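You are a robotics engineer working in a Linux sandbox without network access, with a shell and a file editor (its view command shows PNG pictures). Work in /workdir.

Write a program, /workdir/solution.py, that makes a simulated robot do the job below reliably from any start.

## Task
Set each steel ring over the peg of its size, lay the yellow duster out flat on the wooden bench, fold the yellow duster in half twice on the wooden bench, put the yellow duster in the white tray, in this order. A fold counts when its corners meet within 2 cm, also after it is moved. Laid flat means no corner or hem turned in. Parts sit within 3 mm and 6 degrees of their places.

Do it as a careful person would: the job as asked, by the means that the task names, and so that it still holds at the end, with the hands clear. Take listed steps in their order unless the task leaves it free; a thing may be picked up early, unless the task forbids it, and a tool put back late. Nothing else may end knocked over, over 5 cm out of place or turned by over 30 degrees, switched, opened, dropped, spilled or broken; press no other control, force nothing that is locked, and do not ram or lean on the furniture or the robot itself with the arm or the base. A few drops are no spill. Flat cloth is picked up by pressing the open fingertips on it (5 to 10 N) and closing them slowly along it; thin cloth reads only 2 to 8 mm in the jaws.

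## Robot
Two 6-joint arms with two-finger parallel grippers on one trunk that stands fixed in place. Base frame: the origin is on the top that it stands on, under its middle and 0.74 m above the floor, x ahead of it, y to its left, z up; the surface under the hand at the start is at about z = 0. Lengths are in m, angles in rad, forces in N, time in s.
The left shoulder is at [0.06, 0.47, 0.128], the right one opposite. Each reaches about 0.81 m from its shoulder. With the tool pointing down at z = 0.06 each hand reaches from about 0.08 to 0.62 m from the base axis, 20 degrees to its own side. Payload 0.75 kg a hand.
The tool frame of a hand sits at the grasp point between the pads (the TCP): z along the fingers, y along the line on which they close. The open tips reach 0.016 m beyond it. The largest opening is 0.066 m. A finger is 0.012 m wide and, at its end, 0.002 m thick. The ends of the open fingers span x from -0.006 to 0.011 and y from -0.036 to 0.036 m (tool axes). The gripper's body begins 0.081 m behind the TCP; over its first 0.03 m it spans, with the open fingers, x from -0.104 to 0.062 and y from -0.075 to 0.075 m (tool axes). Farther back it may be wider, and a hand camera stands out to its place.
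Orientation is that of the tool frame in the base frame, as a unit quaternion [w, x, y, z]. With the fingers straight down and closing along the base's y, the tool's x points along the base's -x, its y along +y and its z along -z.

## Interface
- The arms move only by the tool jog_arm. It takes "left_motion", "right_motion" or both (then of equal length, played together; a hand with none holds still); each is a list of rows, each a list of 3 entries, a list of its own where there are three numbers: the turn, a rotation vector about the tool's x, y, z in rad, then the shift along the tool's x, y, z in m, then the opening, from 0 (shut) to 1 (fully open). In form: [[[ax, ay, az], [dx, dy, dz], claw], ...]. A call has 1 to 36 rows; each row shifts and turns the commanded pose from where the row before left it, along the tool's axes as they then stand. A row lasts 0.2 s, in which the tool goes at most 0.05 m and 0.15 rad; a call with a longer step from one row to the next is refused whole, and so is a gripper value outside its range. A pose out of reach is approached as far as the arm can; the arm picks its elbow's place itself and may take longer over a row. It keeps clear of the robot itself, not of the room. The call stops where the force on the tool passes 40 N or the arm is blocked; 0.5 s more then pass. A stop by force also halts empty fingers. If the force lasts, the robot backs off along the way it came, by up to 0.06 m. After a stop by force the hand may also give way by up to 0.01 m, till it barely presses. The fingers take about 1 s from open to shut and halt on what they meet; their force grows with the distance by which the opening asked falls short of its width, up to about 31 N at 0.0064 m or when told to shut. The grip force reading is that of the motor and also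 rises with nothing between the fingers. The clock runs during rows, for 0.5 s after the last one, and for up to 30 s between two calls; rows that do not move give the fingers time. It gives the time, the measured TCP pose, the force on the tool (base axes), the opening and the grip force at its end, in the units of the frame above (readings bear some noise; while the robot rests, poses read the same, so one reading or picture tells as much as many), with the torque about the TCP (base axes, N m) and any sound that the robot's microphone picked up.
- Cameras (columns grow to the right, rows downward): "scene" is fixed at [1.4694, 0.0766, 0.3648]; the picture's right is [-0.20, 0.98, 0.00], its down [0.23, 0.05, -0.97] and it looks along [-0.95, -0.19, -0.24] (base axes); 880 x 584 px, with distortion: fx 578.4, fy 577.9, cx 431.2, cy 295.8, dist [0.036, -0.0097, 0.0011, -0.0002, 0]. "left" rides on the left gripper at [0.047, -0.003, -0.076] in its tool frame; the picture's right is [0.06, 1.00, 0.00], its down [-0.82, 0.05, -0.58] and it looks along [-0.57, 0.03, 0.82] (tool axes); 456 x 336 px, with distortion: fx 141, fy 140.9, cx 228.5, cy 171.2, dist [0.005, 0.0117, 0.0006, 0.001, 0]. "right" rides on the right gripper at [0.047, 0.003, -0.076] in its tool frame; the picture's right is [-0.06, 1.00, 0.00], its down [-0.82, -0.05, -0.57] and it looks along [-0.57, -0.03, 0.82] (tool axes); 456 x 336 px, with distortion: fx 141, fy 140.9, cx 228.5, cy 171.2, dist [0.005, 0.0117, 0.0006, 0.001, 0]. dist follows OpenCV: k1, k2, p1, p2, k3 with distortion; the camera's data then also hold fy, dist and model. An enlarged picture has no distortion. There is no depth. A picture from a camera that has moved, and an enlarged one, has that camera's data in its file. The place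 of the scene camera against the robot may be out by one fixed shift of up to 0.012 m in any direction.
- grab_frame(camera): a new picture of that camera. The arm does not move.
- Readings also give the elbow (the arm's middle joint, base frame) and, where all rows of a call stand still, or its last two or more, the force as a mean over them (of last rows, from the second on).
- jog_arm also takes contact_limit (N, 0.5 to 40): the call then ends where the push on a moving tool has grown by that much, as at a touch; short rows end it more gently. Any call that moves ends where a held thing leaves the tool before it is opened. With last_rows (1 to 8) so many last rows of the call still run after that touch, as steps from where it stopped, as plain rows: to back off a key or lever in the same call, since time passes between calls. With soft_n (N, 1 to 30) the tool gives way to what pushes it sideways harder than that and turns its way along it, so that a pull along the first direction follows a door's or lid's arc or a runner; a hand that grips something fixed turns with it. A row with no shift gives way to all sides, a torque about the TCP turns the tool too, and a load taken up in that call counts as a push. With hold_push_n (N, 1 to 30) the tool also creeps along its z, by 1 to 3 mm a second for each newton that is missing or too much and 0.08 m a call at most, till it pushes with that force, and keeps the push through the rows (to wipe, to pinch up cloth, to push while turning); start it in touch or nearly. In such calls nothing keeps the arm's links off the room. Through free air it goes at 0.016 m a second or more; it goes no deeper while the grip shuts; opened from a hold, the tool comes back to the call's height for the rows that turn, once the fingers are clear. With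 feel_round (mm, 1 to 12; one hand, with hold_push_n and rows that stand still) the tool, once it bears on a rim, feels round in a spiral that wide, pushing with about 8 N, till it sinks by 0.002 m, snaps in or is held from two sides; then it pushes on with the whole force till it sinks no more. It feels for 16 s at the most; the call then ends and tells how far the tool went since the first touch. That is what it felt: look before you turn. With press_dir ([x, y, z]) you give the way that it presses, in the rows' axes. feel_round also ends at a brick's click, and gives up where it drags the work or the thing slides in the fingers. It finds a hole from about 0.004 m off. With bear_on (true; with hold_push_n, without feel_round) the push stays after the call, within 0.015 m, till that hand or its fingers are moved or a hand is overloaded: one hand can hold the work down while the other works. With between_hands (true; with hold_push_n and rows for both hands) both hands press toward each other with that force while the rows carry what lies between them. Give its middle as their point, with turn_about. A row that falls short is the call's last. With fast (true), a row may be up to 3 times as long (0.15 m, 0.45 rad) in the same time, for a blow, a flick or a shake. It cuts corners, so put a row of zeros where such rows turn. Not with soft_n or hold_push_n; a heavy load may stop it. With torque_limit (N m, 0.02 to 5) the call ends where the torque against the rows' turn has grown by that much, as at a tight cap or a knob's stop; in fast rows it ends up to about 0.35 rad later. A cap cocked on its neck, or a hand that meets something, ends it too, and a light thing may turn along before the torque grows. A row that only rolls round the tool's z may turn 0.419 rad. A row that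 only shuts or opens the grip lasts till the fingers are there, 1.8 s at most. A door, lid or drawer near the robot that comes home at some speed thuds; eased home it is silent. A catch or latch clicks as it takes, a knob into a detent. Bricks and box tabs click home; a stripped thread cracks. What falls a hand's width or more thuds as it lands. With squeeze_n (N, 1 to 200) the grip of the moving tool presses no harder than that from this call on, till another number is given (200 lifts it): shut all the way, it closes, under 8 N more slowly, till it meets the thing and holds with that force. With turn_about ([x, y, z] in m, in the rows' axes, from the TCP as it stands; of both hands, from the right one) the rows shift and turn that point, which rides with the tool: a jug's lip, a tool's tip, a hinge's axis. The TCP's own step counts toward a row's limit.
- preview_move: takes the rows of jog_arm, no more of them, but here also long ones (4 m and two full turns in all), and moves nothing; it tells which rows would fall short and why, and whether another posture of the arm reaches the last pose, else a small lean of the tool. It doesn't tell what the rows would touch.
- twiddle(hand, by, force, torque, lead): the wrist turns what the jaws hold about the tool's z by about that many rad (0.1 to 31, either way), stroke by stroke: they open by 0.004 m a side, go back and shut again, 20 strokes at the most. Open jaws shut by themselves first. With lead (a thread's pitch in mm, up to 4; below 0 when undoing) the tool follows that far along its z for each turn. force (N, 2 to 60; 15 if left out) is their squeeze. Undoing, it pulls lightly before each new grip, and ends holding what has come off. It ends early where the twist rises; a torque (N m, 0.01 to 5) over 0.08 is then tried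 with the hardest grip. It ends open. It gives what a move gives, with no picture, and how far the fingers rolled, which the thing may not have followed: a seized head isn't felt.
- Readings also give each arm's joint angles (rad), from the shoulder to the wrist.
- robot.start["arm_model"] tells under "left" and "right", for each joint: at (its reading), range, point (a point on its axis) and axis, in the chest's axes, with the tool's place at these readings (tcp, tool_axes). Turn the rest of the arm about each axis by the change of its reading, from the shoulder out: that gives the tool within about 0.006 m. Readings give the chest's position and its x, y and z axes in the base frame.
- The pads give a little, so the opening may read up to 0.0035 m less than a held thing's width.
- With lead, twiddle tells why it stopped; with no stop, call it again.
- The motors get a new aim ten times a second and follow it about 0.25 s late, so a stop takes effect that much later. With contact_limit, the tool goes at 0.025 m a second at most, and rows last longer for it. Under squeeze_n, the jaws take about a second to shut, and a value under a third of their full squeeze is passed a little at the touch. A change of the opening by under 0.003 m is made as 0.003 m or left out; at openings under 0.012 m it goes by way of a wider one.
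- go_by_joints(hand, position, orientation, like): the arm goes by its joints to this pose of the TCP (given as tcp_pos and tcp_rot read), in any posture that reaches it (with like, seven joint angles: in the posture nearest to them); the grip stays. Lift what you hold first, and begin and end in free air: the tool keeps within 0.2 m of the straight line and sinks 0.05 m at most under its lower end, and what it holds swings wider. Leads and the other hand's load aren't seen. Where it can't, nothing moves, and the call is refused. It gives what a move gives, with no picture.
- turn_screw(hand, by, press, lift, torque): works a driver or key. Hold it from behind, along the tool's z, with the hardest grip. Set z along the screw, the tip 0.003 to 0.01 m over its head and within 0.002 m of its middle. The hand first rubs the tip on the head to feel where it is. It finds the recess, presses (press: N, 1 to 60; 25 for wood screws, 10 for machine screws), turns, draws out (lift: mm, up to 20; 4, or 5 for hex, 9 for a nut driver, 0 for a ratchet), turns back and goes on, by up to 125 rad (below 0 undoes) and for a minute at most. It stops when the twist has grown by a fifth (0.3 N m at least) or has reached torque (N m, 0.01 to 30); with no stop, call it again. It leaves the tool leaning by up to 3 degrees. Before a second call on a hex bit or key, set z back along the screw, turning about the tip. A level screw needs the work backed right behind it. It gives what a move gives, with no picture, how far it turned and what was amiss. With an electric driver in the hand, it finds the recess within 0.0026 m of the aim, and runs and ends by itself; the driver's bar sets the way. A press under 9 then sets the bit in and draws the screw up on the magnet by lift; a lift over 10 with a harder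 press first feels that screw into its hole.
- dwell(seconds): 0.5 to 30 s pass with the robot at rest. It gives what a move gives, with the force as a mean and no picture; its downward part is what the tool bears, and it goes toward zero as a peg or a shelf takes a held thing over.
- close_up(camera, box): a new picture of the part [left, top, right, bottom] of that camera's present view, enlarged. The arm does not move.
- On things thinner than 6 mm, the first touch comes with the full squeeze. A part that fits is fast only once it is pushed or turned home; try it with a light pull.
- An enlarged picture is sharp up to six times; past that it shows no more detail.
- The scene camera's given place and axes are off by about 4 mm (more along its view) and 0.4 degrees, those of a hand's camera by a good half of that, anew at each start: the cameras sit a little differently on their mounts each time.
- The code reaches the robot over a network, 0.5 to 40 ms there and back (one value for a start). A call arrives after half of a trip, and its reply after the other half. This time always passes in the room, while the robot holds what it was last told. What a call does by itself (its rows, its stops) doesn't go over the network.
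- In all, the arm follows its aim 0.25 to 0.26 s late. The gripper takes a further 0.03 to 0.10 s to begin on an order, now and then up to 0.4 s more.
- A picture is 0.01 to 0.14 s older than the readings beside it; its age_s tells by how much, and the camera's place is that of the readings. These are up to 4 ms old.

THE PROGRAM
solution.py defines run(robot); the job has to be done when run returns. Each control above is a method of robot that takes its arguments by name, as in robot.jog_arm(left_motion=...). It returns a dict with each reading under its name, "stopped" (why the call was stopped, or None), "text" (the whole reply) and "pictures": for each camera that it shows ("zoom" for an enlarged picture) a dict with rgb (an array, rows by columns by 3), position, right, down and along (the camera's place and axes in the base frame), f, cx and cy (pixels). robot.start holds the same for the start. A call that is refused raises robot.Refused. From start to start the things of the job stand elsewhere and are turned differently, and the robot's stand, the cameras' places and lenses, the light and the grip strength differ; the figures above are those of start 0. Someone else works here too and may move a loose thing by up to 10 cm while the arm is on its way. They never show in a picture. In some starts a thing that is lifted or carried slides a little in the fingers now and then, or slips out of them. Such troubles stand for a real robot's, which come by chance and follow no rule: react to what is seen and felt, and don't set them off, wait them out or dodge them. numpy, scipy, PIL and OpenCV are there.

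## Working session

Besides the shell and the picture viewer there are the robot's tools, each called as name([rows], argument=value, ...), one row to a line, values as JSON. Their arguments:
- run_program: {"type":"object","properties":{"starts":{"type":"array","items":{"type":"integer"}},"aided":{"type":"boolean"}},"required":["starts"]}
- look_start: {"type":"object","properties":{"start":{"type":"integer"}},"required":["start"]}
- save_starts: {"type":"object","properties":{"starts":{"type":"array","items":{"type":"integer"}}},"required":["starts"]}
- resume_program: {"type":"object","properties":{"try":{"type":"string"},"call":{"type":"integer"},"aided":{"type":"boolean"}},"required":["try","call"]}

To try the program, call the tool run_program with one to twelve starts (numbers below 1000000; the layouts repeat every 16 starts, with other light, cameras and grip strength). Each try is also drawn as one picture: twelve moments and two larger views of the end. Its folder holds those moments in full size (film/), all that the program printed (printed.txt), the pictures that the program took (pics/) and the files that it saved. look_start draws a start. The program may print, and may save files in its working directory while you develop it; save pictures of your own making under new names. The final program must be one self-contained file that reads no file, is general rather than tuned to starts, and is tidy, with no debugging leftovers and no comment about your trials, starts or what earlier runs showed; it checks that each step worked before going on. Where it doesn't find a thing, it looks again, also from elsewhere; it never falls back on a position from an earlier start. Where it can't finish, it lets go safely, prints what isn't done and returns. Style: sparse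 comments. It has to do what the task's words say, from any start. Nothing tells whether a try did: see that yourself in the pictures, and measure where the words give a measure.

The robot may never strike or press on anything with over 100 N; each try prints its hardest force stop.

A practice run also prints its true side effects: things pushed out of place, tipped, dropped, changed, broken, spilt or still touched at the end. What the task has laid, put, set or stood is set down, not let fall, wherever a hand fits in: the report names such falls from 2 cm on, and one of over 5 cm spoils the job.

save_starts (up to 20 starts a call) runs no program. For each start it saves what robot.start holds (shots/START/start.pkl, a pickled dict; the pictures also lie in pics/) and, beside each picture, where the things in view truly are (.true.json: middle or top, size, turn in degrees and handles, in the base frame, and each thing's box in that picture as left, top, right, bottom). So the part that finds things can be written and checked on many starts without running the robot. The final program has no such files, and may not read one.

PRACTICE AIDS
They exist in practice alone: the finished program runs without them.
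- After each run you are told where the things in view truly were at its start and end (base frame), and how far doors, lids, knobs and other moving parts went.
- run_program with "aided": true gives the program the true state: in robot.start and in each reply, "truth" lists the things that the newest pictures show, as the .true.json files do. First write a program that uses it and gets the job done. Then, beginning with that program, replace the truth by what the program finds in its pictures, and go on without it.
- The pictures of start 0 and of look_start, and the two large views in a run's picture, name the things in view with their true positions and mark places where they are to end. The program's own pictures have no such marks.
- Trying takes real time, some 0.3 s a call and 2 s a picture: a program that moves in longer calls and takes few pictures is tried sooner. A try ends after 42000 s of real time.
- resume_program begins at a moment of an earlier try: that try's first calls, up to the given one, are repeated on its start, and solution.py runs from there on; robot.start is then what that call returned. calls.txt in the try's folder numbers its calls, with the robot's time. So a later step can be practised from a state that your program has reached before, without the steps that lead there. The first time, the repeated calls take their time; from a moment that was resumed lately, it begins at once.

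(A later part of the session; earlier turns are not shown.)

```bash
cd /workdir; cat src/dev.py; cat src/sheet.py
```

```text
import os, time, pickle, traceback
_LOG = open('log.txt', 'w', buffering=1)
_T0 = time.time()
DEV = {'truth': None, 'pics': 0, 't': 0, 'tag': '', 'n': 0}
START = int(os.getcwd().split('start')[-1].split('_')[0])
NAMES = {'eight': 8, 'twelve': 12, 'sixteen': 16, 'twenty': 20, 'twenty-four': 24, 'thirty': 30}
def log(*a):
    with np.printoptions(precision=4, suppress=True, linewidth=220):
        print(*a, file=_LOG)
def dev_note(body, r, rows=None, options=None):
    dev_merge(r); dt = r['time'] - DEV['t']; DEV['t'] = r['time']; DEV['n'] += 1
    DEV['read'] = {k: v for k, v in r.items() if k not in ('pictures', 'truth', 'text')}
    if time.time() - _T0 > DEV.get('limit', 1e9): raise SystemExit
    extra = [l[:200] for l in r['text'].split('\n') if not l.startswith(('left_', 'right_', 'chest', 'time', 'left joints allow', 'right joints allow', 'stops so far', 'truth'))]
    s = f"  [{time.time()-_T0:.0f}s t={r['time']:.1f} #{DEV['n']}]"
    for h in body.hands:
        if rows is None or h.side + '_motion' in rows:
            a = h.aim; e = (h.now - a) * 1000
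            s += f" {h.side[0].upper()} {np.round(a,3).tolist()} e {np.round(e[:3],1).tolist()}{np.round(e[3:]).astype(int).tolist()} F {h.force.tolist()} w {h.width*1000:.1f}"
    log(s, *extra)
    with open('moves.pkl', 'ab') as f:
        pickle.dump(dict(r={k: v for k, v in r.items() if k not in ('pictures', 'truth')}, sent={h.side: h.sent for h in body.hands}, rows=rows, options=options), f)
def dev_truth(name):
    T = [t for t in (DEV['truth'] or []) if name in t['name']]
    return T[0] if T else None
def dev_ring(bore):
    T = [t for t in (DEV['truth'] or []) if 'setting ring' in t['name'] and NAMES[t['name'].split()[0]] == bore]
    return T[0] if T else None
def dev_peg(bore):
    T = dev_truth('ring stand')
    return None if T is None else at(T['centre'], PEG_TOP) + [PEG_PLACE[bore] - 0.12, 0, 0]
def dev_cloth(tag=''):
    T = dev_truth('yellow duster')
    if T is None: return None
    c = np.array(T['own_corners'])
    log('DUSTER', tag, 'open', T['lies_open'], 'top', T['top_z'], 'own', T['own_corners'], 'sides', np.linalg.norm(c-np.roll(c,-1,0),axis=1).round(3), 'diag', np.linalg.norm(c[:2]-c[2:],axis=1).round(3))
    return T
def dev_pic(reply, name, box, body):
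    p = list(reply['pictures'].values())[0]
    dev_merge(reply); DEV['n'] += 1
    e = dict(cam=name, box=box, tag=DEV['tag'], pic=dict(p, rgb=None), truth=reply.get('truth'), t=DEV['t'], n=DEV['pics'],
             read=DEV.get('read'), png=cv2.imencode('.png', p['rgb'])[1].tobytes())
    if name != 'scene': e['errors'] = getattr(body, name).errors.copy()
    with open('log.pkl', 'ab') as f: pickle.dump(e, f)
    log('  pic', DEV['pics'], name, DEV['tag']); DEV['pics'] += 1
def dev_merge(r):
    DEV['truth'] = list({t['name']: t for t in (DEV['truth'] or []) + (r.get('truth') or [])}.values())
def dev_marks(R):
    log('MARKS stand', R.stand.place if R.stand else None, {b: (((m.place[:3] - dev_ring(b)['centre'] - [0, 0, .007]) * 1000).round().tolist() if dev_ring(b) else m.place[:3].round(3).tolist()) for b, m in R.loose.items()})
    for h in R.body.hands: log('   errors', h.side, (h.errors * 1000).round(1))
def dev_grasp(hand, ring, pose):
    T = dev_ring(ring.bore)
    log('GRASP', hand.side, ring.bore, ring.middle, 'tilt', round(np.degrees(ring.tilt)), 'swing', round(np.degrees(pose[3] - hand.bearing(pose))), 'tool', round(np.degrees(pose[4])), *([] if not T else ['err', ((ring.middle - T['centre']) * 1000).round(1), T['tilt']]))
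def dev_held(hand, held, ring, peg):
    T = dev_ring(ring.bore); P = dev_peg(ring.bore); seen = Held(hand, ring)
    log('HELD', ring.bore, 'score', round(ring.score, 2), 'was', (held.middle * 1000).round(1), round(np.degrees(held.tilt), 1), 'seen', (seen.middle * 1000).round(1), round(np.degrees(seen.tilt), 1), 'lean', np.degrees(ring.lean).round(1),
        *([] if not T or P is None else ['relerr', ((ring.middle - peg - T['centre'] + P) * 1000).round(1), 'ringz', round((ring.middle[2] - T['centre'][2]) * 1000, 1), 'tilt', T['tilt']]))
def dev_over(R, hand, held, peg):
    T = dev_ring(held.bore); P = dev_peg(held.bore)
    if T and P is not None: log('OVER', held.bore, ((T['centre'] - P) * 1000).round(1), T['tilt'])
def dev_placed(view, ring, peg):
    T = dev_ring(ring.bore); P = dev_peg(ring.bore)
    log('PLACED', ring.bore, 'score', round(ring.score, 2), 'off', ((view.ground(view.project(ring.top), SEAT + THICK) - peg) * 1000).round(1)[:2], 'z', round(ring.top[2] * 1000, 1), 'tilt', round(np.degrees(ring.tilt), 1), *([] if not T or P is None else ['true', ((T['centre'] - P) * 1000).round(1), T['tilt']]))
def dev_scene(body, P, zoom, tag):
    ref = body.robot.start['pictures']['scene']; q = (np.array(P) - ref['position']) @ np.array([ref['right'], ref['down'], ref['along']]).T
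    size = np.array(ref['rgb'].shape[1::-1]); c = np.clip(ref['f'] * q[:2] / q[2] + [ref['cx'], ref['cy']] - size / zoom / 2, 0, size - size / zoom)
    box = np.r_[c, c + size / zoom].astype(int).tolist(); DEV['tag'] = tag
    dev_pic(body.robot.close_up(camera='scene', box=box), 'scene', box, body)
DEV.update(step='', lays=0)
V = {}
def dev_cloth(tag=''):
    T = dev_truth('yellow duster')
    if T is None: return None
    c = np.array(T['own_corners'])
    log('DUSTER', tag, 'open', T['lies_open'], 'top', T['top_z'], 'own', (c * 1000).round().astype(int).tolist(), 'sides', (np.linalg.norm(c-np.roll(c,-1,0),axis=1) * 1000).round().astype(int), 'diag', (np.linalg.norm(c[:2]-c[2:],axis=1) * 1000).round().astype(int))
    return T
def dev_sheet(D, sheet):
    c = sheet.squared()
    log('SHEET', f"t={DEV['t']:.0f} folds", D.folds, 'sm', int(D.smoothed), 'area %.3f' % sheet.area, sheet.whole, 'box', (sides(sheet.frame())[:2] * 1000).round(), 'sides', (sides(c) * 1000).round(), 'blunt', [round(float(k.flaw)) for k in c], 'all', [(int(k.tip[0] * 1000), int(k.tip[1] * 1000), round(float(k.flaw), 1)) for k in sheet.corners])
    dev_cloth('sheet')
    if D.folds == 2:
        for k in (0, 1): DEV['tag'] = f'zoom{D.folds} {k}'; D.body.picture(D.body.left, c[k].tip + 0.015 * c[k].inward, 6.0)
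    if D.folds or sheet.area > 0.9: dev_scene(D.body, sheet.middle, 2.6 + D.folds, f'state{D.folds}')
def dev_measure(D, sheet, rough, c):
    T = dev_truth('yellow duster'); P = np.array([k.tip for k in c]); extra = []
    if T and not D.folds:
        o = np.array(T['own_corners']); o = o[[norm(o - p).argmin() for p in P]]; d = (P - o)[:, :2]
        extra = ['own', [int(norm(np.array(T['own_corners']) - p).argmin()) for p in P], 'z', (o[:, 2] * 1000).round().astype(int).tolist(), 'err', (d * 1000).round().astype(int).tolist()]
    log('MEASURE', D.folds, 'blunt', [round(float(k.flaw)) for k in c], 'sides', (sides(c) * 1000).round().astype(int).tolist(), 'dents', [round(sheet.hem(s).max() * 1000) for s in range(4)],
        'moved', ((P - [k.tip for k in rough])[:, :2] * 1000).round().astype(int).tolist(), *extra)
def dev_tamp(body, hand, corner):
    DEV['tag'] = 'tamp'; body.picture(hand, corner.tip + 0.01 * corner.inward, 2.0); T = dev_truth('yellow duster')
    if T: o = np.array(T['own_corners']); k = norm(o - corner.tip).argmin(); log('TAMP own', k, 'z', round(o[k, 2] * 1000))
def dev_tip(hand, guess, seen):
    log('TIP', DEV['tag'], hand.side, (guess.tip[:2] * 1000).round(), *([None] if seen is None else ['moved', ((seen.tip - guess.tip)[:2] * 1000).round(), 'in', round(np.degrees(heading(seen.inward))), 'flaw', round(seen.flaw, 1), seen.parts.round(1)]))
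def dev_pinch(body, hand, opening, info):
    DEV['tag'] = 'up ' + DEV['step']; body.picture(hand, hand.tips - 0.03 * UP, 2.2)
    log('PINCH', DEV['step'], hand.side, round(opening * 1000), info, 'w', round(hand.width * 1000, 1), 'OK' if hand.width > 0.0008 else 'FAIL')
    T = dev_truth('yellow duster')
    if T: log('   corners from tips', ((np.array(T['own_corners']) - hand.tips) * 1000).round().astype(int).tolist())
def dev_down(body, poses):
    for h, p in poses.items(): log('DOWN', DEV['step'], h.side, ((h.now - p)[:3] * 1000).round(1), h.force, 'w', round(h.width * 1000, 1))
    dev_scene(body, np.mean([h.tips for h in poses], 0) + [0.05, 0, 0], 3, 'down ' + DEV['step']); dev_cloth('down ' + DEV['step'])
def dev_hang(body):
    tag = DEV['tag']; dev_scene(body, np.mean([h.tips for h in body.hands if h.grip < 0.1], 0) - 0.13 * UP, 2.2, 'hang ' + DEV['step']); dev_cloth('hang ' + DEV['step']); DEV['tag'] = tag
def dev_ridge(body, tag, pics):
    L, R = body.hands
    if pics:
        for h in body.hands: DEV['tag'] = 'ridge ' + DEV['step']; body.picture(h, h.tips, 1.0)
        dev_scene(body, (L.tips + R.tips) / 2, 3.2, 'ridge ' + DEV['step'])
    T = dev_truth('yellow duster')
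    if T is None: return
    u = unit(at(L.tips - R.tips, 0)); c = np.array(T['own_corners']) - (L.tips + R.tips) / 2
    log('RIDGE', DEV['step'], tag, 'along', (c @ u * 1000).round().astype(int).tolist(), 'across', (c @ np.cross(UP, u) * 1000).round().astype(int).tolist(), 'gap', round(norm(L.tips - R.tips) * 1000), 'M', DEV['read']['left_moment'], DEV['read']['right_moment'])


SIDE = 0.289
TRAY = 0.11
RIM = 0.022
BLUR = 1.3
INSET = 0.02


def angle_between(a, b):
    """The turn about z that takes a to b, from 0 to a full turn."""
    return np.arctan2(np.cross(a, b)[..., 2], (a * b).sum(-1)) % (2 * np.pi)


def swept(outline):
    return np.cross(outline, np.roll(outline, -1, 0))[:, 2].sum() / 2


def colours(view, centre, half):
    """Places round a point with their yellowness, warmth and light as against the bench's wood."""
    places, logs, valid = view.plan(centre, half)
    hue, red = yellowness(logs), logs[..., 0] - logs[..., 1]
    wood = valid & (red > 0.08) & (abs(hue) < 0.22)
    measures = np.stack([hue, logs[..., 0] - logs[..., 2], logs.mean(2)])
    usual = np.median(measures[:, wood], 1) if wood.sum() > 200 else np.array([0.0, 0.6, 4.8])
    shown = view.inside(view.project(places))
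    yellow = shown & (hue - usual[0] > 0.18) & (red > -0.08) & (logs.max(2) > np.where(valid, 3.9, 4.5))
    plain = shown & (measures[1] - usual[1] > -0.15) & (measures[2] - usual[2] > -0.35)
    return (places, valid | yellow | plain, yellow, *(measures - usual[:, None, None]))


class Corner:
    """A place on the duster's outline: its tip, the two edges that leave it, and how unlike a bare corner it is."""

    def __init__(self, tip, edges, flaw=0.0):
        self.tip, self.edges, self.flaw = at(tip, 0.0), np.array(edges), flaw
        self.inward = unit(self.edges.sum(0))

    def beside(self, way, distance):
        """The place that far along the edge which runs most nearly that way."""
        along = self.edges[(self.edges @ way).argmax()]
        inward = unit(self.inward - along * (self.inward @ along))
        return Corner(self.tip + along * distance, [inward, inward], self.flaw) if distance else self


class Sheet:
    """The duster as one picture shows it from above."""

    def __init__(self, view, centre, half, z=0.002):
        self.view, self.z = view, z
        self.places, valid, yellow, hue, warmth, light = colours(view, at(centre, z), half)
        self.cloth = cv2.morphologyEx(yellow.astype(np.uint8), cv2.MORPH_OPEN, np.ones((3, 3)))
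        contours = cv2.findContours(self.cloth, cv2.RETR_EXTERNAL, cv2.CHAIN_APPROX_NONE)[0]
        contour = max(contours, key=cv2.contourArea, default=None)
        if contour is None or cv2.contourArea(contour) * GRID ** 2 < 0.0008:
            raise Trouble("the duster is not to be seen")
        points = gaussian_filter1d(self.places[contour[::-1, 0, 1], contour[::-1, 0, 0]] * [1, 1, 0], 1, axis=0, mode="wrap")
        points = np.r_[points, points[:1]]
        run = np.r_[0, np.cumsum(norm(np.diff(points, axis=0)))]
        outline = np.stack([np.interp(np.arange(0, run[-1], 0.001), run, column) for column in points.T], 1)
        outline = outline[::int(np.sign(swept(outline)))]
        inward = np.cross(UP, unit(np.roll(outline, -4, 0) - np.roll(outline, 4, 0)))
        self.outline = outline + inward * (BLUR * view.pixel(centre) - GRID / 2)
        self.area = swept(self.outline) / SIDE ** 2
        self.middle = (outline.min(0) + outline.max(0)) / 2
        self.hidden = cv2.dilate(np.pad(~valid[1:-1, 1:-1], 1, constant_values=True).astype(np.uint8), np.ones((7, 7)))
        self.whole = self.value(self.hidden, self.outline).mean() < 0.02
        self.foreign = valid & ((hue < -0.3) | (warmth < -0.33)) & ~yellow
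        smooth = cv2.GaussianBlur(light, (0, 0), 1.0)
        self.rough = np.hypot(*np.gradient(smooth)) * cv2.erode(self.cloth, np.ones((7, 7)))
        fine, coarse = (angle_between(*(np.roll(self.outline, way * span, 0) - self.outline for way in (-1, 1))) for span in (20, 40))
        sharp = -1.5 * fine - coarse
        found = (sharp == maximum_filter(sharp, 51, mode="wrap")) & ((fine < 2.25) | (coarse < 2.35))
        self.corners = [self.corner(index) for index in np.flatnonzero(found & (self.value(self.hidden, self.outline) == 0))]

    def value(self, image, points):
        cells = np.clip(np.round((points - self.places[0, 0]) / GRID).astype(int), 0, len(image) - 1)
        return image[cells[..., 0], cells[..., 1]]

    def corner(self, index):
        tip = self.outline[index]
        sides = [self.outline[(index + way * np.arange(6, 36)) % len(self.outline)] for way in (1, -1)]
        edges = np.array([unit(side[-10:].mean(0) - side[:10].mean(0)) for side in sides])
        crook = max(np.ptp(np.cross(side, edge)[:, 2]) for side, edge in zip(sides, edges))
        meeting = np.linalg.lstsq(np.cross(UP, edges)[:, :2], [np.cross(UP, edge) @ side.mean(0) for side, edge in zip(sides, edges)], rcond=0.1)[0]
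        blunt = norm(meeting - tip[:2])
        corner = Corner(meeting if blunt < 0.005 else tip, edges)
        inside = tip + np.mgrid[0.004:0.03:0.002, 0.004:0.03:0.002].T @ edges
        outside = tip - 0.011 * corner.inward + np.r_[0.004 * ROUND, 0.009 * ROUND]
        corner.parts = np.array([abs(angle_between(*edges) - np.pi / 2) / 0.3, crook / 0.004, min(2.0, max(0.0, blunt - 0.003) / 0.004),
                                 min(3.0, np.percentile(self.value(self.rough, inside), 95) / 0.03),
                                 4 * min(1.0, 4 * self.value(self.foreign, outside).mean()), 6 * self.value(self.cloth, outside).mean()])
        corner.flaw = corner.parts.sum()
        return corner

    def deepest(self):
        """The place farthest inside the outline."""
        return at(self.places.reshape(-1, 3)[cv2.distanceTransform(self.cloth, cv2.DIST_L2, 5).argmax()], 0.0)

    def near(self, point, reach):
        """The best corner within reach of the point, if there is one."""
        close = [corner for corner in self.corners if norm(corner.tip - point) < reach]
        return min(close, key=lambda corner: corner.flaw + 4 * norm(corner.tip - point) / reach, default=None)

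    def beside(self, corner, way, distance):
        """The place on the outline that far from a corner, along the edge which runs most nearly that way."""
        place = corner.beside(way, distance)
        along = np.cross(UP, place.inward)
        depths, runs = (self.outline - place.tip) @ place.inward, (self.outline - place.tip) @ along
        near = (abs(runs) < distance - 0.012) & (abs(depths) < 0.02) & (self.value(self.hidden, self.outline) == 0)
        close = near & (abs(runs) < 0.008)
        if close.sum() < 8:
            return place
        inward = unit(place.inward - np.clip(np.polyfit(runs[near], depths[near], 1)[0], -0.15, 0.15) * along)
        return Corner(place.tip + depths[close].min() * place.inward, [inward, inward], corner.flaw)

    def square(self, guess):
        """The place near a guess where two straight edges would meet; its flaw is how many millimetres the tip falls short."""
        tip, shown = guess.tip, self.outline[self.value(self.hidden, self.outline) == 0]
        for band in (0.03, 0.015, 0.008):
            for along, aside in (guess.edges, guess.edges[::-1]):
                runs, depths = (shown - tip) @ along, (shown - tip) @ aside
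                near = (abs(runs - 0.05) < 0.025) & (abs(depths) < band)
                if near.sum() < 15:
                    return None
                tip = tip + np.median(depths[near]) * aside
        return Corner(tip, guess.edges, 1000 * min((shown[norm(shown - tip) < 0.06] - tip) @ guess.inward, default=0.06))

    def squared(self):
        return [self.square(corner) or corner for corner in self.frame()]

    def hem(self, side):
        """How far the outline lies inside one of the four sides, from near one end of it to near the other."""
        first, second = np.roll(self.squared(), -side)[:2]
        along = unit(second.tip - first.tip)
        runs, depths = (self.outline - first.tip) @ along, (self.outline - first.tip) @ np.cross(UP, along)
        return np.array([min(depths[abs(runs - run) < 0.004], default=0.0) for run in np.linspace(0.03, norm(second.tip - first.tip) - 0.03, 21)])

    def frame(self):
        """The corners of the rectangle round it: near right, far right, far left, near left."""
        box = np.c_[cv2.boxPoints(cv2.minAreaRect(self.outline[:, :2].astype(np.float32))), np.zeros(4)]
        box = box[np.argsort([heading(point - box.mean(0)) for point in box])]
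        return [Corner(box[i], unit(box[[i - 3, i - 1]] - box[i]), 99.0) for i in range(4)]


def halving(sheet, corners, side, depth=INSET):
    """The place that far inside the middle of the right, far, left or near side."""
    first, second = corners[side].tip, corners[side - 3].tip
    return (first + second) / 2 + (depth + sheet.hem(side)[10]) * np.cross(UP, unit(second - first))


def sides(corners):
    """Lengths of the right, far, left and near side."""
    tips = np.array([corner.tip for corner in corners])
    return norm(np.roll(tips, -1, 0) - tips)


def find_tray(view, centre, half):
    """[x, y, z, yaw] of the white square with the tray's size that stands out best from the wood."""
    places, valid, yellow, hue, warmth, light = colours(view, at(centre, RIM), half)
    white = (valid & (warmth < -0.28) & (light > -0.15))[::3, ::3].astype(np.float32)
    wood = (valid & ~yellow & (warmth > -0.2))[::3, ::3].astype(np.float32)
    offsets = np.mgrid[-42:43, -42:43].transpose(1, 2, 0) * 3 * GRID
    trials = []
    for yaw in np.radians(np.arange(-45, 45, 5)):
        out = abs(offsets @ turn(yaw * UP)[:2, :2]).max(-1) - TRAY
        inner, outer = (out < 0) & (out > -0.03), (out > 0.003) & (out < 0.018)
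        score = sum(cv2.filter2D(image, -1, (mask / mask.sum()).astype(np.float32), borderType=cv2.BORDER_CONSTANT)
                    for image, mask in ((white - wood, inner), (0.5 * wood - white, outer)))
        trials.append((score.max(), yaw, places[::3, ::3].reshape(-1, 3)[score.argmax()]))
    score, yaw, place = max(trials, key=lambda trial: trial[0])
    log('   tray', round(float(score), 2), place, round(np.degrees(yaw)))  # dev
    return np.r_[at(place, 0.0), yaw] if score > 0.75 else None
```

```bash
cd /workdir; for s in 101 102 103 104 106 109; do echo "== $s"; grep -E '^(SEATED|DONE|TROUBLE|MEASURE|SHORT|Traceback)' runs/026_start$s/log.txt | cut -c1-230; done; cat exp/seq.py; cat exp/ridge2.py
```

```text
== 101
TROUBLE the 24 mm ring slipped out
SEATED {8, 12, 16, 20, 24, 30} 276.2 OFF [0.0032 0.004  0.0001]
TROUBLE no second corner shows
TROUBLE a corner of the duster is not where it was
MEASURE 0 blunt [1, 16, 6, 4] sides [291, 289, 291, 293] dents [4, 1, 1, 3] moved [[4, 1], [4, 5], [4, 2], [3, 1]] own [0, 1, 2, 3] z [3, 13, 11, 5] err [[4, -2], [17, -13], [2, 7], [-1, 6]]
MEASURE 0 blunt [2, 12, 7, 4] sides [290, 292, 292, 292] dents [3, 1, 1, 2] moved [[0, 0], [1, 4], [1, 1], [-1, 1]] own [0, 1, 2, 3] z [3, 17, 11, 5] err [[3, -2], [11, -5], [2, 7], [-1, 7]]
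MEASURE 0 blunt [3, 3, 4, 2] sides [292, 292, 292, 296] dents [2, 3, 1, 1] moved [[1, 0], [-1, -2], [1, -1], [0, 0]] own [1, 0, 3, 2] z [1, 9, 5, 2] err [[-1, 0], [-1, 1], [-3, 9], [-1, 3]]
MEASURE 1 blunt [3, 9, 3, 5] sides [145, 301, 145, 299] dents [1, 1, 1, 1] moved [[0, 0], [0, 1], [0, 0], [-1, 0]]
DONE True 695.5
SHORT
SHORT
== 102
TROUBLE the 12 mm ring slipped out
TROUBLE the 30 mm ring slipped out
SEATED {8, 12, 16, 20, 24, 30} 267.1 OFF [ 0.0025 -0.0008 -0.0001]
TROUBLE no second corner shows
MEASURE 0 blunt [-2, 32, 2, 5] sides [290, 287, 289, 290] dents [24, 22, 2, 2] moved [[-4, 4], [-5, 13], [-4, 6], [-5, 5]] own [0, 3, 2, 1] z [9, 1, 5, 9] err [[1, 0], [41, -48], [-4, 3], [-2, 6]]
MEASURE 0 blunt [-1, 33, 2, 6] sides [288, 285, 289, 290] dents [24, 20, 2, 2] moved [[-1, 0], [-2, 6], [0, 1], [-1, 1]] own [0, 3, 2, 1] z [9, 1, 5, 9] err [[1, 1], [41, -48], [-4, 4], [-2, 7]]
TROUBLE the duster slipped or an arm was held up
TROUBLE the duster cannot be pinched there
TROUBLE the duster slipped or an arm was held up
MEASURE 0 blunt [7, 3, 2, 14] sides [288, 276, 286, 289] dents [4, 4, 1, 11] moved [[0, -4], [1, 0], [2, 0], [0, -1]] own [0, 1, 2, 3] z [1, 10, 1, 22] err [[-4, -4], [6, 6], [-6, 4], [-29, 5]]
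MEASURE 0 blunt [6, 3, 1, 5] sides [288, 276, 285, 290] dents [5, 4, 0, 2] moved [[-1, -3], [0, 0], [0, -1], [0, -1]] own [0, 1, 2, 3] z [1, 10, 1, 19] err [[-3, -5], [7, 6], [-6, 4], [-8, 0]]
TROUBLE an arm is held up
TROUBLE an arm is held up
== 103
SEATED {8, 12, 16, 20, 24, 30} 166.0 OFF [-0.0057  0.0011 -0.    ]
TROUBLE the duster slipped or an arm was held up
MEASURE 0 blunt [5, 3, 8, 2] sides [295, 293, 293, 295] dents [1, 1, 1, 1] moved [[-1, -1], [-2, -3], [0, -3], [0, -1]] own [3, 0, 1, 2] z [10, 1, 9, 1] err [[-8, -4], [-5, -2], [-1, 7], [-7, 0]]
MEASURE 0 blunt [6, 3, 4, 2] sides [295, 296, 294, 294] dents [1, 1, 1, 2] moved [[0, -1], [0, 0], [0, 0], [0, 0]] own [3, 0, 1, 2] z [10, 1, 6, 1] err [[-8, -4], [-4, -1], [-4, 2], [-6, 0]]
MEASURE 1 blunt [1, 4, 4, 0] sides [146, 296, 145, 295] dents [1, 1, 0, 0] moved [[1, 1], [-1, 0], [0, 0], [0, 0]]
DONE True 523.1
SHORT
MEASURE 0 blunt [0, 2, 0, 5] sides [294, 293, 295, 293] dents [2, 1, 2, 0] moved [[0, 2], [-1, 0], [1, 0], [0, 0]] own [0, 1, 2, 3] z [4, 4, 1, 9] err [[-8, 4], [-5, 0], [-6, 0], [-8, 1]]
MEASURE 1 blunt [2, 3, 3, 1] sides [146, 296, 145, 294] dents [2, 1, 1, 0] moved [[1, 1], [-1, 0], [1, 0], [0, 0]]
== 104
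SEATED {8, 12, 16, 20, 24, 30} 197.1 OFF [ 0.0053  0.0041 -0.0001]
MEASURE 0 blunt [-2, 5, 1, 8] sides [288, 290, 292, 287] dents [1, 1, 2, 1] moved [[-1, 2], [0, 3], [-1, 4], [-3, 3]] own [0, 1, 2, 3] z [10, 1, 6, 9] err [[3, 6], [4, 4], [-2, 5], [-4, 12]]
MEASURE 0 blunt [-1, 5, 1, 8] sides [289, 291, 293, 289] dents [2, 1, 1, 1] moved [[0, 0], [1, -1], [0, 0], [0, 0]] own [0, 1, 2, 3] z [10, 1, 7, 9] err [[3, 5], [4, 4], [-3, 5], [-4, 9]]
MEASURE 0 blunt [5, -1, 4, 0] sides [292, 288, 293, 294] dents [1, 1, 1, 1] moved [[-1, 1], [0, 0], [1, 1], [0, 0]] own [1, 0, 3, 2] z [10, 1, 1, 1] err [[-3, 1], [0, 8], [-1, 8], [-1, 1]]
MEASURE 1 blunt [1, 0, 1, 2] sides [146, 296, 146, 294] dents [1, 2, 1, 1] moved [[1, 0], [0, 0], [1, 1], [0, 0]]
MEASURE 0 blunt [1, 1, 7, 2] sides [294, 290, 290, 294] dents [3, 1, 1, 2] moved [[0, 0], [1, 0], [0, 0], [0, 0]] own [1, 2, 3, 0] z [1, 4, 9, 2] err [[0, 4], [1, 6], [5, 13], [0, 3]]
MEASURE 1 blunt [2, 4, 6, 1] sides [147, 294, 145, 294] dents [1, 0, 1, 1] moved [[1, -1], [0, -1], [0, 0], [0, 0]]
DONE True 787.4
== 106
TROUBLE the 12 mm ring is not where it was
TROUBLE the 12 mm ring is not where it was
SEATED {8, 12, 16, 20, 24, 30} 287.1 OFF [ 0.0009  0.     -0.    ]
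MEASURE 0 blunt [-11, 2, 0, 6] sides [276, 289, 287, 270] dents [3, 2, 5, 2] moved [[2, 7], [2, 7], [3, 6], [1, 5]] own [0, 1, 2, 3] z [10, 1, 2, 1] err [[-3, 21], [3, 6], [-3, 2], [0, 10]]
MEASURE 0 blunt [4, -2, 7, 2] sides [292, 289, 289, 291] dents [1, 1, 1, 1] moved [[-1, 0], [-1, 0], [1, 1], [-1, 0]] own [1, 0, 3, 2] z [9, 2, 7, 1] err [[-6, 2], [-3, 7], [-2, 9], [-5, 2]]
MEASURE 1 blunt [2, 0, 6, 3] sides [144, 294, 145, 295] dents [1, 1, 1, 0] moved [[0, 1], [-1, 1], [0, 0], [1, 0]]
SHORT
MEASURE 0 blunt [2, 14, 0, 8] sides [289, 288, 289, 286] dents [4, 2, 3, 1] moved [[1, -1], [0, 0], [1, -1], [0, -1]] own [2, 3, 0, 1] z [2, 1, 3, 1] err [[-1, 1], [11, -14], [-2, 0], [-12, 13]]
MEASURE 0 blunt [1, 12, -1, 8] sides [287, 286, 288, 286] dents [3, 1, 2, 2] moved [[0, 1], [0, 2], [1, 0], [0, 0]] own [2, 3, 0, 1] z [2, 1, 3, 1] err [[-1, 0], [13, -11], [-3, 0], [-13, 15]]
MEASURE 0 blunt [11, 3, 10, 3] sides [293, 292, 290, 289] dents [2, 2, 2, 1] moved [[1, -1], [0, -1], [0, 0], [1, 0]] own [3, 2, 1, 0] z [17, 1, 11, 4] err [[-10, -4], [-4, -1], [4, 15], [-6, 2]]
MEASURE 0 blunt [10, 3, 5, 4] sides [292, 291, 290, 288] dents [2, 1, 2, 1] moved [[-1, 1], [0, -1], [1, 0], [-1, 0]] own [3, 2, 1, 0] z [17, 1, 11, 4] err [[-11, -2], [-5, -1], [0, 6], [-7, 1]]
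MEASURE 0 blunt [0, 2, 2, 4] sides [288, 290, 290, 287] dents [1, 1, 2, 0] moved [[0, 0], [0, 0], [1, 0], [0, 0]] own [2, 3, 0, 1] z [9, 1, 1, 1] err [[-2, 4], [-3, 2], [0, 1], [-3, 6]]
== 109
TROUBLE the 24 mm ring was not gripped well
TROUBLE the 24 mm ring is not where it was
SEATED {8, 12, 16, 20, 24, 30} 244.2 OFF [ 0.0026 -0.0061  0.    ]
SHORT
MEASURE 0 blunt [0, 3, 2, 9] sides [294, 294, 294, 291] dents [1, 1, 1, 1] moved [[1, 5], [2, 5], [0, 7], [-4, 4]] own [2, 1, 0, 3] z [2, 5, 5, 9] err [[3, -3], [1, -7], [1, -3], [-5, 2]]
MEASURE 0 blunt [1, 3, 3, 9] sides [293, 293, 295, 291] dents [2, 0, 1, 1] moved [[-1, 1], [1, -1], [0, 2], [-2, 1]] own [2, 1, 0, 3] z [2, 5, 5, 9] err [[3, -2], [1, -6], [1, -4], [-5, 2]]
MEASURE 0 blunt [0, 1, 6, 1] sides [292, 293, 295, 293] dents [1, 2, 1, 1] moved [[-1, 1], [0, -1], [0, 1], [-2, 0]] own [1, 2, 3, 0] z [1, 1, 1, 1] err [[2, -2], [-1, -5], [4, 0], [4, -5]]
MEASURE 1 blunt [2, 1, 5, 5] sides [145, 297, 147, 294] dents [0, 2, 0, 0] moved [[0, 1], [0, 0], [1, 1], [0, 0]]
DONE True 618.3
SHORT
import sys,re,ast,numpy as np
for run in sys.argv[1:]:
    out=[]
    for l in open(run+'/log.txt'):
        if l.startswith('SEATED'): out.append('S%d'%(l.split('}')[0].count(',')+1 if '{' in l else 0))
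        if l.startswith('SHEET'): cur=re.match(r'SHEET t=(\d+) folds (\d)',l)
        if l.startswith('DUSTER sheet'):
            c=np.array(ast.literal_eval(re.search(r'own (\[\[.*?\]\])',l).group(1))); D=np.linalg.norm(c[:,None]-c,axis=2)
            f=int(cur.group(2)); x='' if not f else '{%d}'%D.max() if f==2 else '{%d,%d}'%tuple(np.sort(D[np.triu_indices(4,1)])[:2])
            out.append(f"{l.split()[3][1:]}{x}")
        if l.startswith('PINCH'): out.append(dict(first='q',trail='t',apex='a',pair='p',middle='m',fold1='F',fold2='G',stow='S')[l.split()[1]]+('!' if 'FAIL' in l else '')+(l.split()[-2] if l.split()[1] in('fold2','stow') else ''))
        if l.startswith('IRON'): out.append('i')
        if l.startswith('SHORT'): out.append('short')
        if l.startswith('TROUBLE') and out: out.append('<'+' '.join(l.split()[1:])[-14:]+'>')
        if l.startswith('DONE'): out.append('DONE@%d\n     '%float(l.split()[2]))
    s=' '.join(out); s=re.sub(r'(p|F) \1(?=[ \n])',r'\1',s); s=re.sub(r'(<[^>]*> )\1+',lambda m:m.group(1)+'x%d '%(len(m.group(0))//len(m.group(1))),s); s=re.sub(r'(?<=\bi) (?=i)','',s).replace('q t a','qta')
    print(run.split('start')[-1],s)
import re,sys,numpy as np
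np.set_printoptions(linewidth=200)
for d in sys.argv[1:]:
    L=open(d+'/log.txt').read().split('\n'); V={}
    for i,l in enumerate(L):
        if l.startswith('V '): V=eval(l[2:])
        if l.startswith('DUSTER'): last=np.array(eval(re.search(r'own (\[\[.*?\]\])',l)[1]))
        if l.startswith('RIDGE') and 'after' in l:
            rest=[]
            for m in L[i+1:]:
                if m.startswith('TROUBLE'): break
                if m.startswith(('DUSTER','DOWN')): rest.append(m)
                if m.startswith('DUSTER sheet'): break
            if not any('sheet' in m for m in rest): continue
            m=re.match(r'RIDGE (\w+) (\w+) along (\[.*?\]) across (\[.*?\]) gap (\d+)',l); al,ac=np.array(eval(m[3])),np.array(eval(m[4]))
            o=np.lexsort((np.sign(ac),np.sign(al)))
            print(d[-2:],m[1],V['down1'],'open',V['open'+m[1][-1]],'z0',last[o,2],'along',al[o],'across',ac[o],'gap',m[5])
            for r in rest:
                if r.startswith('DUSTER'):
                    c=np.array(eval(re.search(r'own (\[\[.*?\]\])',r)[1]))[o]
                    if m[1]=='fold1': print('    ',r.split()[1][:4],c[0]-c[1],c[2]-c[3],'   ',c.tolist())
                    else: print('    ',r.split()[1][:4],(c-c.mean(0).round().astype(int)).tolist())
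```

```bash
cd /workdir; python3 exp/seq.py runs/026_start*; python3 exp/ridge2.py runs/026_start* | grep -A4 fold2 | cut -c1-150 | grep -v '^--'
```

```text
100 S6 .29 qta ii .98 F .5{8,14} G3.0 G6.2 .25{16} S2.6 .26{24} DONE@433
      m .22 qta ii .98 F .51{4,10} G1.8 G3.0 .28{75} S8.0 .29{88} m .33 qta ii .98 i
101 S6 .28 q t <d corner shows> .3 <t where it was> .3 m .24 qta ii .98 i .98 p ii .99 F .5{9,15} G2.6 G2.2 .28{31} S2.2 .28{34} DONE@695
      m .33 q short .39 p ii .44 q short .39 q t
102 S6 .23 q t <d corner shows> .47 qta ii .96 i .95 q <rm was held up> .24 m! < pinched there> .25 m .26 q <rm was held up> .23 q! qta ii .85 p ii .94 i .94 p ii .9 <arm is held up> .9 <arm is held up> .9 m .21 q
103 S6 .24 qta <rm was held up> .36 qta ii .0 i .0 F .51{7,23} G2.1 G1.6 .26{27} S1.6 S2.8 .27{57} DONE@523
      m .32 q short .39 qta! a ii .83 p ii .99 F .53{6,7} G2.8 G2.5
104 S6 .24 qta ii .97 i .98 p ii .99 F .51{4,8} G2.0 G2.6 .3{90} S1.7 .3{93} m .3 qta ii .0 F .51{4,11} G2.9 G2.4 .27{28} S2.7 .27{34} DONE@787
     
105 S6 .27 qta i .81 qta ii .9 i .91 p ii .97 ii .96 p ii .99 F .51{2,12} G2.7 G7.4 .27{29} S9.0 .28{32} DONE@823
     
106 S6 .28 qta ii .92 p ii .97 F .53{12,25} G2.0 G2.0 .36{204} m .22 q short .32 qta ii .97 ii .96 p ii .96 ii .96 p ii .97 F F
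109 S6 .28 q! q short .28 qta ii .99 i .0 p ii .0 F .52{4,9} G2.0 G2.6 .28{53} S1.7 .3{71} DONE@618
      m .33 q short .46 qta ii .85 p ii .85 p ii
96 S6 .23 qta i .85 p i .93 ii .95 <arm is held up> .95 <arm is held up> .95 m .21 qta ii .97 i .99 p ii .98 F .51{9,13} G2.5 G2.0 .26{30} S1.5 S2.2 .27{48} DONE@819
     
97 S6 .27 qta ii .98 i .98 F .5{5,11} G2.1 G2.3 .29{85} S1.8 .29{84} DONE@506
      m .31 qta ii .82 p ii .82 p ii .98 F .5{13,22} G1.8 G1.8 .34{212}
98 S6 .26 qta ii .94 i .97 p ii .0 i .0 p ii .0 i .0 p ii .0 F .53{5,12} G2.2 G2.8 .27{29} S2.5 .28{37} DONE@712
      m .35 qta <rm was held up> .66 p ii .97 i .97 p p
99 S6 .26 q t! <t where it was> .43 q t <d corner shows> .39 m .21 q <rm was held up> .22 qta ii .95 i .94 F .52{13,28} G3.1 G1.7 .26{40} S2.4 .26{38} DONE@577
      m .49 qta ii .98 i .98 F .49{3,7} G2.7 G2.0
00 fold2 long open 0.05 z0 [3 2 5 1] along [72 72 75 72] across [-129 -111  132  131] gap 95
     hang [[0, -5, -8], [7, -2, 19], [1, 7, -5], [-9, -2, -6]]
     down [[2, -9, 2], [2, 8, 1], [4, 5, -3], [-6, -4, 1]]
     shee [[0, -8, 3], [1, 8, 1], [5, 5, -3], [-5, -4, 1]]
00 fold1 long open 0.046 z0 [1 4 3 8] along [-139 -147  156  140] across [-129  126 -133  127] gap 249
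00 fold2 long open 0.05 z0 [10  7  4  1] along [47 54 79 72] across [-138 -125  134  127] gap 96
     hang [[-13, -2, -11], [16, -24, 15], [35, -1, 8], [-38, 27, -11]]
     down [[-11, 0, 6], [15, -2, -1], [36, 4, -2], [-39, -4, -2]]
     shee [[-12, 1, 6], [15, -1, -1], [35, 4, -3], [-40, -3, -3]]
01 fold1 topple open 0.046 z0 [9 1 5 2] along [-161 -146  130  148] across [-107  131 -133  127] gap 252
01 fold2 topple open 0.05 z0 [16 10  4  6] along [89 69 59 64] across [-108 -128  128  110] gap 91
     hang [[18, -5, 16], [-8, -10, -7], [-4, 7, -12], [-6, 10, 3]]
     down [[17, 4, 2], [-11, -9, 9], [-4, -6, -5], [-1, 12, -5]]
     shee [[16, 5, 2], [-12, -8, 10], [-4, -8, -5], [-1, 10, -5]]
03 fold1 long open 0.046 z0 [ 1 10  6  1] along [-146 -144  147  148] across [-136  121 -133  124] gap 250
03 fold2 long open 0.046 z0 [3 1 7 1] along [82 56 77 77] across [-124 -125  129  133] gap 98
     hang [[13, -18, 9], [-9, 0, 2], [-9, 14, -4], [6, 5, -7]]
     down [[7, -9, 0], [-17, 3, 0], [7, 12, -1], [5, -4, -1]]
     shee [[8, -2, 1], [-19, 1, 0], [6, 9, -1], [4, -7, -1]]
03 fold1 topple open 0.043 z0 [4 4 1 9] along [-149 -153  147  143] across [-137  120 -137  122] gap 248
04 fold2 long open 0.046 z0 [1 1 1 1] along [72 61 53 56] across [-136 -144  136  123] gap 93
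     hang [[49, -17, 20], [-38, -2, -21], [-38, 15, -21], [28, 2, 20]]
     down [[37, 11, 0], [-26, -27, -1], [-36, -26, -1], [24, 42, 0]]
     shee [[38, 11, 0], [-26, -27, -1], [-35, -26, -1], [24, 42, 0]]
04 fold1 long open 0.043 z0 [4 1 9 2] along [-152 -153  136  144] across [-131  128 -124  129] gap 251
04 fold2 long open 0.046 z0 [ 8  9  1 10] along [64 81 75 68] across [-133 -114  122  115] gap 94
     hang [[-8, -12, -7], [13, -16, 13], [1, 7, -8], [-5, 22, 1]]
     down [[-7, -10, 6], [13, 5, 4], [2, -9, -5], [-8, 15, -5]]
     shee [[-8, -11, 6], [14, 4, 3], [1, -9, -5], [-9, 15, -5]]
05 fold1 long open 0.043 z0 [6 2 1 1] along [-139 -150  148  148] across [-124  133 -129  131] gap 250
05 fold2 long open 0.046 z0 [5 1 1 1] along [65 64 70 69] across [-116 -130  128  129] gap 96
     hang [[-7, -19, 12], [-2, -5, -7], [6, 12, 0], [5, 12, -5]]
     down [[-9, 1, 3], [-4, -14, 3], [11, 12, -3], [2, 2, -3]]
     shee [[-7, 3, 2], [-4, -15, 3], [10, 10, -3], [1, 0, -3]]
06 fold1 topple open 0.046 z0 [2 9 7 1] along [-155 -148  137  146] across [-133  123 -131  126] gap 247
06 fold2 topple open 0.046 z0 [6 1 2 7] along [78 53 47 58] across [-132 -129  138  120] gap 93
     hang [[85, -28, 13], [-42, -4, -12], [-97, 38, -12], [54, -7, 12]]
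     down [[94, 15, 1], [-41, -25, 0], [-112, -8, 0], [59, 16, 0]]
     shee [[94, 17, 1], [-47, -29, 0], [-109, -4, 0], [63, 17, 0]]
09 fold1 topple open 0.043 z0 [1 1 1 1] along [-146 -142  147  155] across [-131  133 -126  133] gap 249
09 fold2 topple open 0.046 z0 [1 2 1 1] along [49 73 63 63] across [-148 -130  139  128] gap 93
     hang [[-36, -21, -25], [32, -15, 18], [-6, 23, -11], [12, 14, 16]]
     down [[-21, -21, 6], [25, 6, -2], [-7, -7, -3], [1, 24, 1]]
     shee [[-21, -21, 6], [25, 6, -2], [-7, -7, -3], [1, 24, 1]]
96 fold1 topple open 0.046 z0 [1 4 5 1] along [-153 -142  142  154] across [-130  130 -129  129] gap 250
96 fold2 topple open 0.046 z0 [5 4 9 1] along [77 72 80 73] across [-130 -128  119  133] gap 97
     hang [[0, -26, -2], [-6, -2, -3], [6, 24, 13], [1, 4, -8]]
     down [[-3, -8, 3], [-6, -6, 2], [10, 20, -3], [-2, -6, -3]]
     shee [[-2, -8, 3], [-5, -5, 2], [10, 20, -2], [-2, -6, -2]]
97 fold1 long open 0.046 z0 [1 1 1 9] along [-142 -158  150  137] across [-136  123 -130  124] gap 247
97 fold2 long open 0.046 z0 [4 6 1 1] along [50 69 74 74] across [-151 -127  129  124] gap 98
     hang [[-21, -12, -19], [33, -9, 23], [31, 10, 16], [-43, 10, -19]]
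     down [[-19, -33, 1], [27, 6, 0], [38, 22, 1], [-46, 5, -2]]
     shee [[-19, -33, 1], [26, 6, -1], [38, 23, 1], [-46, 5, -2]]
97 fold1 topple open 0.043 z0 [ 1 10  1  5] along [-149 -142  138  150] across [-131  124 -131  125] gap 251
97 fold2 topple open 0.05 z0 [3 1 1 2] along [75 43 72 70] across [-128 -136  124  138] gap 99
     hang [[80, -24, 24], [-88, -16, -21], [64, -15, 18], [-55, 55, -20]]
     down [[91, 11, -8], [-112, -40, 24], [69, 20, -7], [-49, 8, -8]]
     shee [[91, 12, -7], [-113, -41, 19], [70, 21, -6], [-48, 9, -7]]
98 fold1 topple open 0.043 z0 [1 9 1 1] along [-155 -146  143  150] across [-136  124 -131  124] gap 248
98 fold2 topple open 0.046 z0 [1 1 1 2] along [79 73 76 71] across [-135 -135  131  125] gap 97
     hang [[9, -5, 3], [0, -6, -3], [1, 7, -8], [-9, 4, 7]]
     down [[7, -8, -1], [-1, -8, -1], [0, -3, 0], [-7, 19, 2]]
     shee [[11, -2, -1], [-1, -11, -1], [0, -6, 0], [-8, 18, 0]]
99 fold1 long open 0.046 z0 [7 9 1 1] along [-147 -152  143  136] across [-113  138 -124  134] gap 242
99 fold2 long open 0.05 z0 [8 1 1 6] along [46 70 75 75] across [-134 -135  110  124] gap 99
     hang [[-15, -11, 1], [6, 2, -8], [5, 3, 13], [3, 5, -5]]
     down [[-18, -9, 8], [8, -6, -3], [8, 20, -3], [3, -4, -3]]
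     shee [[-18, -10, 8], [8, -6, -3], [8, 19, -3], [3, -4, -3]]
99 fold1 topple open 0.043 z0 [1 1 5 2] along [-146 -152  141  142] across [-126  132 -126  132] gap 249
```

```bash
cd /workdir; cat exp/util.py | head -40; python3 exp/util.py 4 440 '(ridge|hang|down) fold2#\d+#scene|state2' runs/026_start100 runs/026_start104 runs/026_start98
```

```text
import pickle, cv2, numpy as np, sys, glob, os
from PIL import Image, ImageDraw
def load(run):
    if not run.startswith('/'): run='/workdir/runs/'+run
    L=[]
    with open(run+'/log.pkl','rb') as f:
        while True:
            try: e=pickle.load(f)
            except Exception: break
            L.append(e)
    return L
def pic(e):
    return dict(e['pic'],rgb=cv2.imdecode(np.frombuffer(e['png'],np.uint8),1))
def grid(items,out='/tmp/a.png',cols=6,w=300,aspect=0.7):
    if os.path.exists(out): os.remove(out)
    h=int(w*aspect); m=Image.new('RGB',(w*cols,h*((len(items)+cols-1)//cols)))
    for k,it in enumerate(items):
        if it is None: continue
        rgb,t=it; i=Image.fromarray(rgb); s=min(w/i.width,h/i.height); i=i.resize((int(i.width*s),int(i.height*s)),Image.LANCZOS); ImageDraw.Draw(i).text((3,3),t,fill=(0,255,0)); m.paste(i,(k%cols*w,k//cols*h))
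    m.save(out)
if __name__=='__main__':
    # util.py cols w tagregex runs...
    import re
    cols,w,rx=int(sys.argv[1]),int(sys.argv[2]),sys.argv[3]; items=[]
    for r in sys.argv[4:]:
        r=os.path.basename(r.rstrip('/'))
        row=[(pic(e)['rgb'],f"{r.split('start')[-1]}:{e['n']} {e['tag']}") for e in load(r) if re.search(rx,e['tag']+'#'+str(e['n'])+'#'+e['cam'])]
        items+=row+([None]*(-len(row)%cols) if len(row)>cols//2 else [])
    grid(items,cols=cols,w=w)
```

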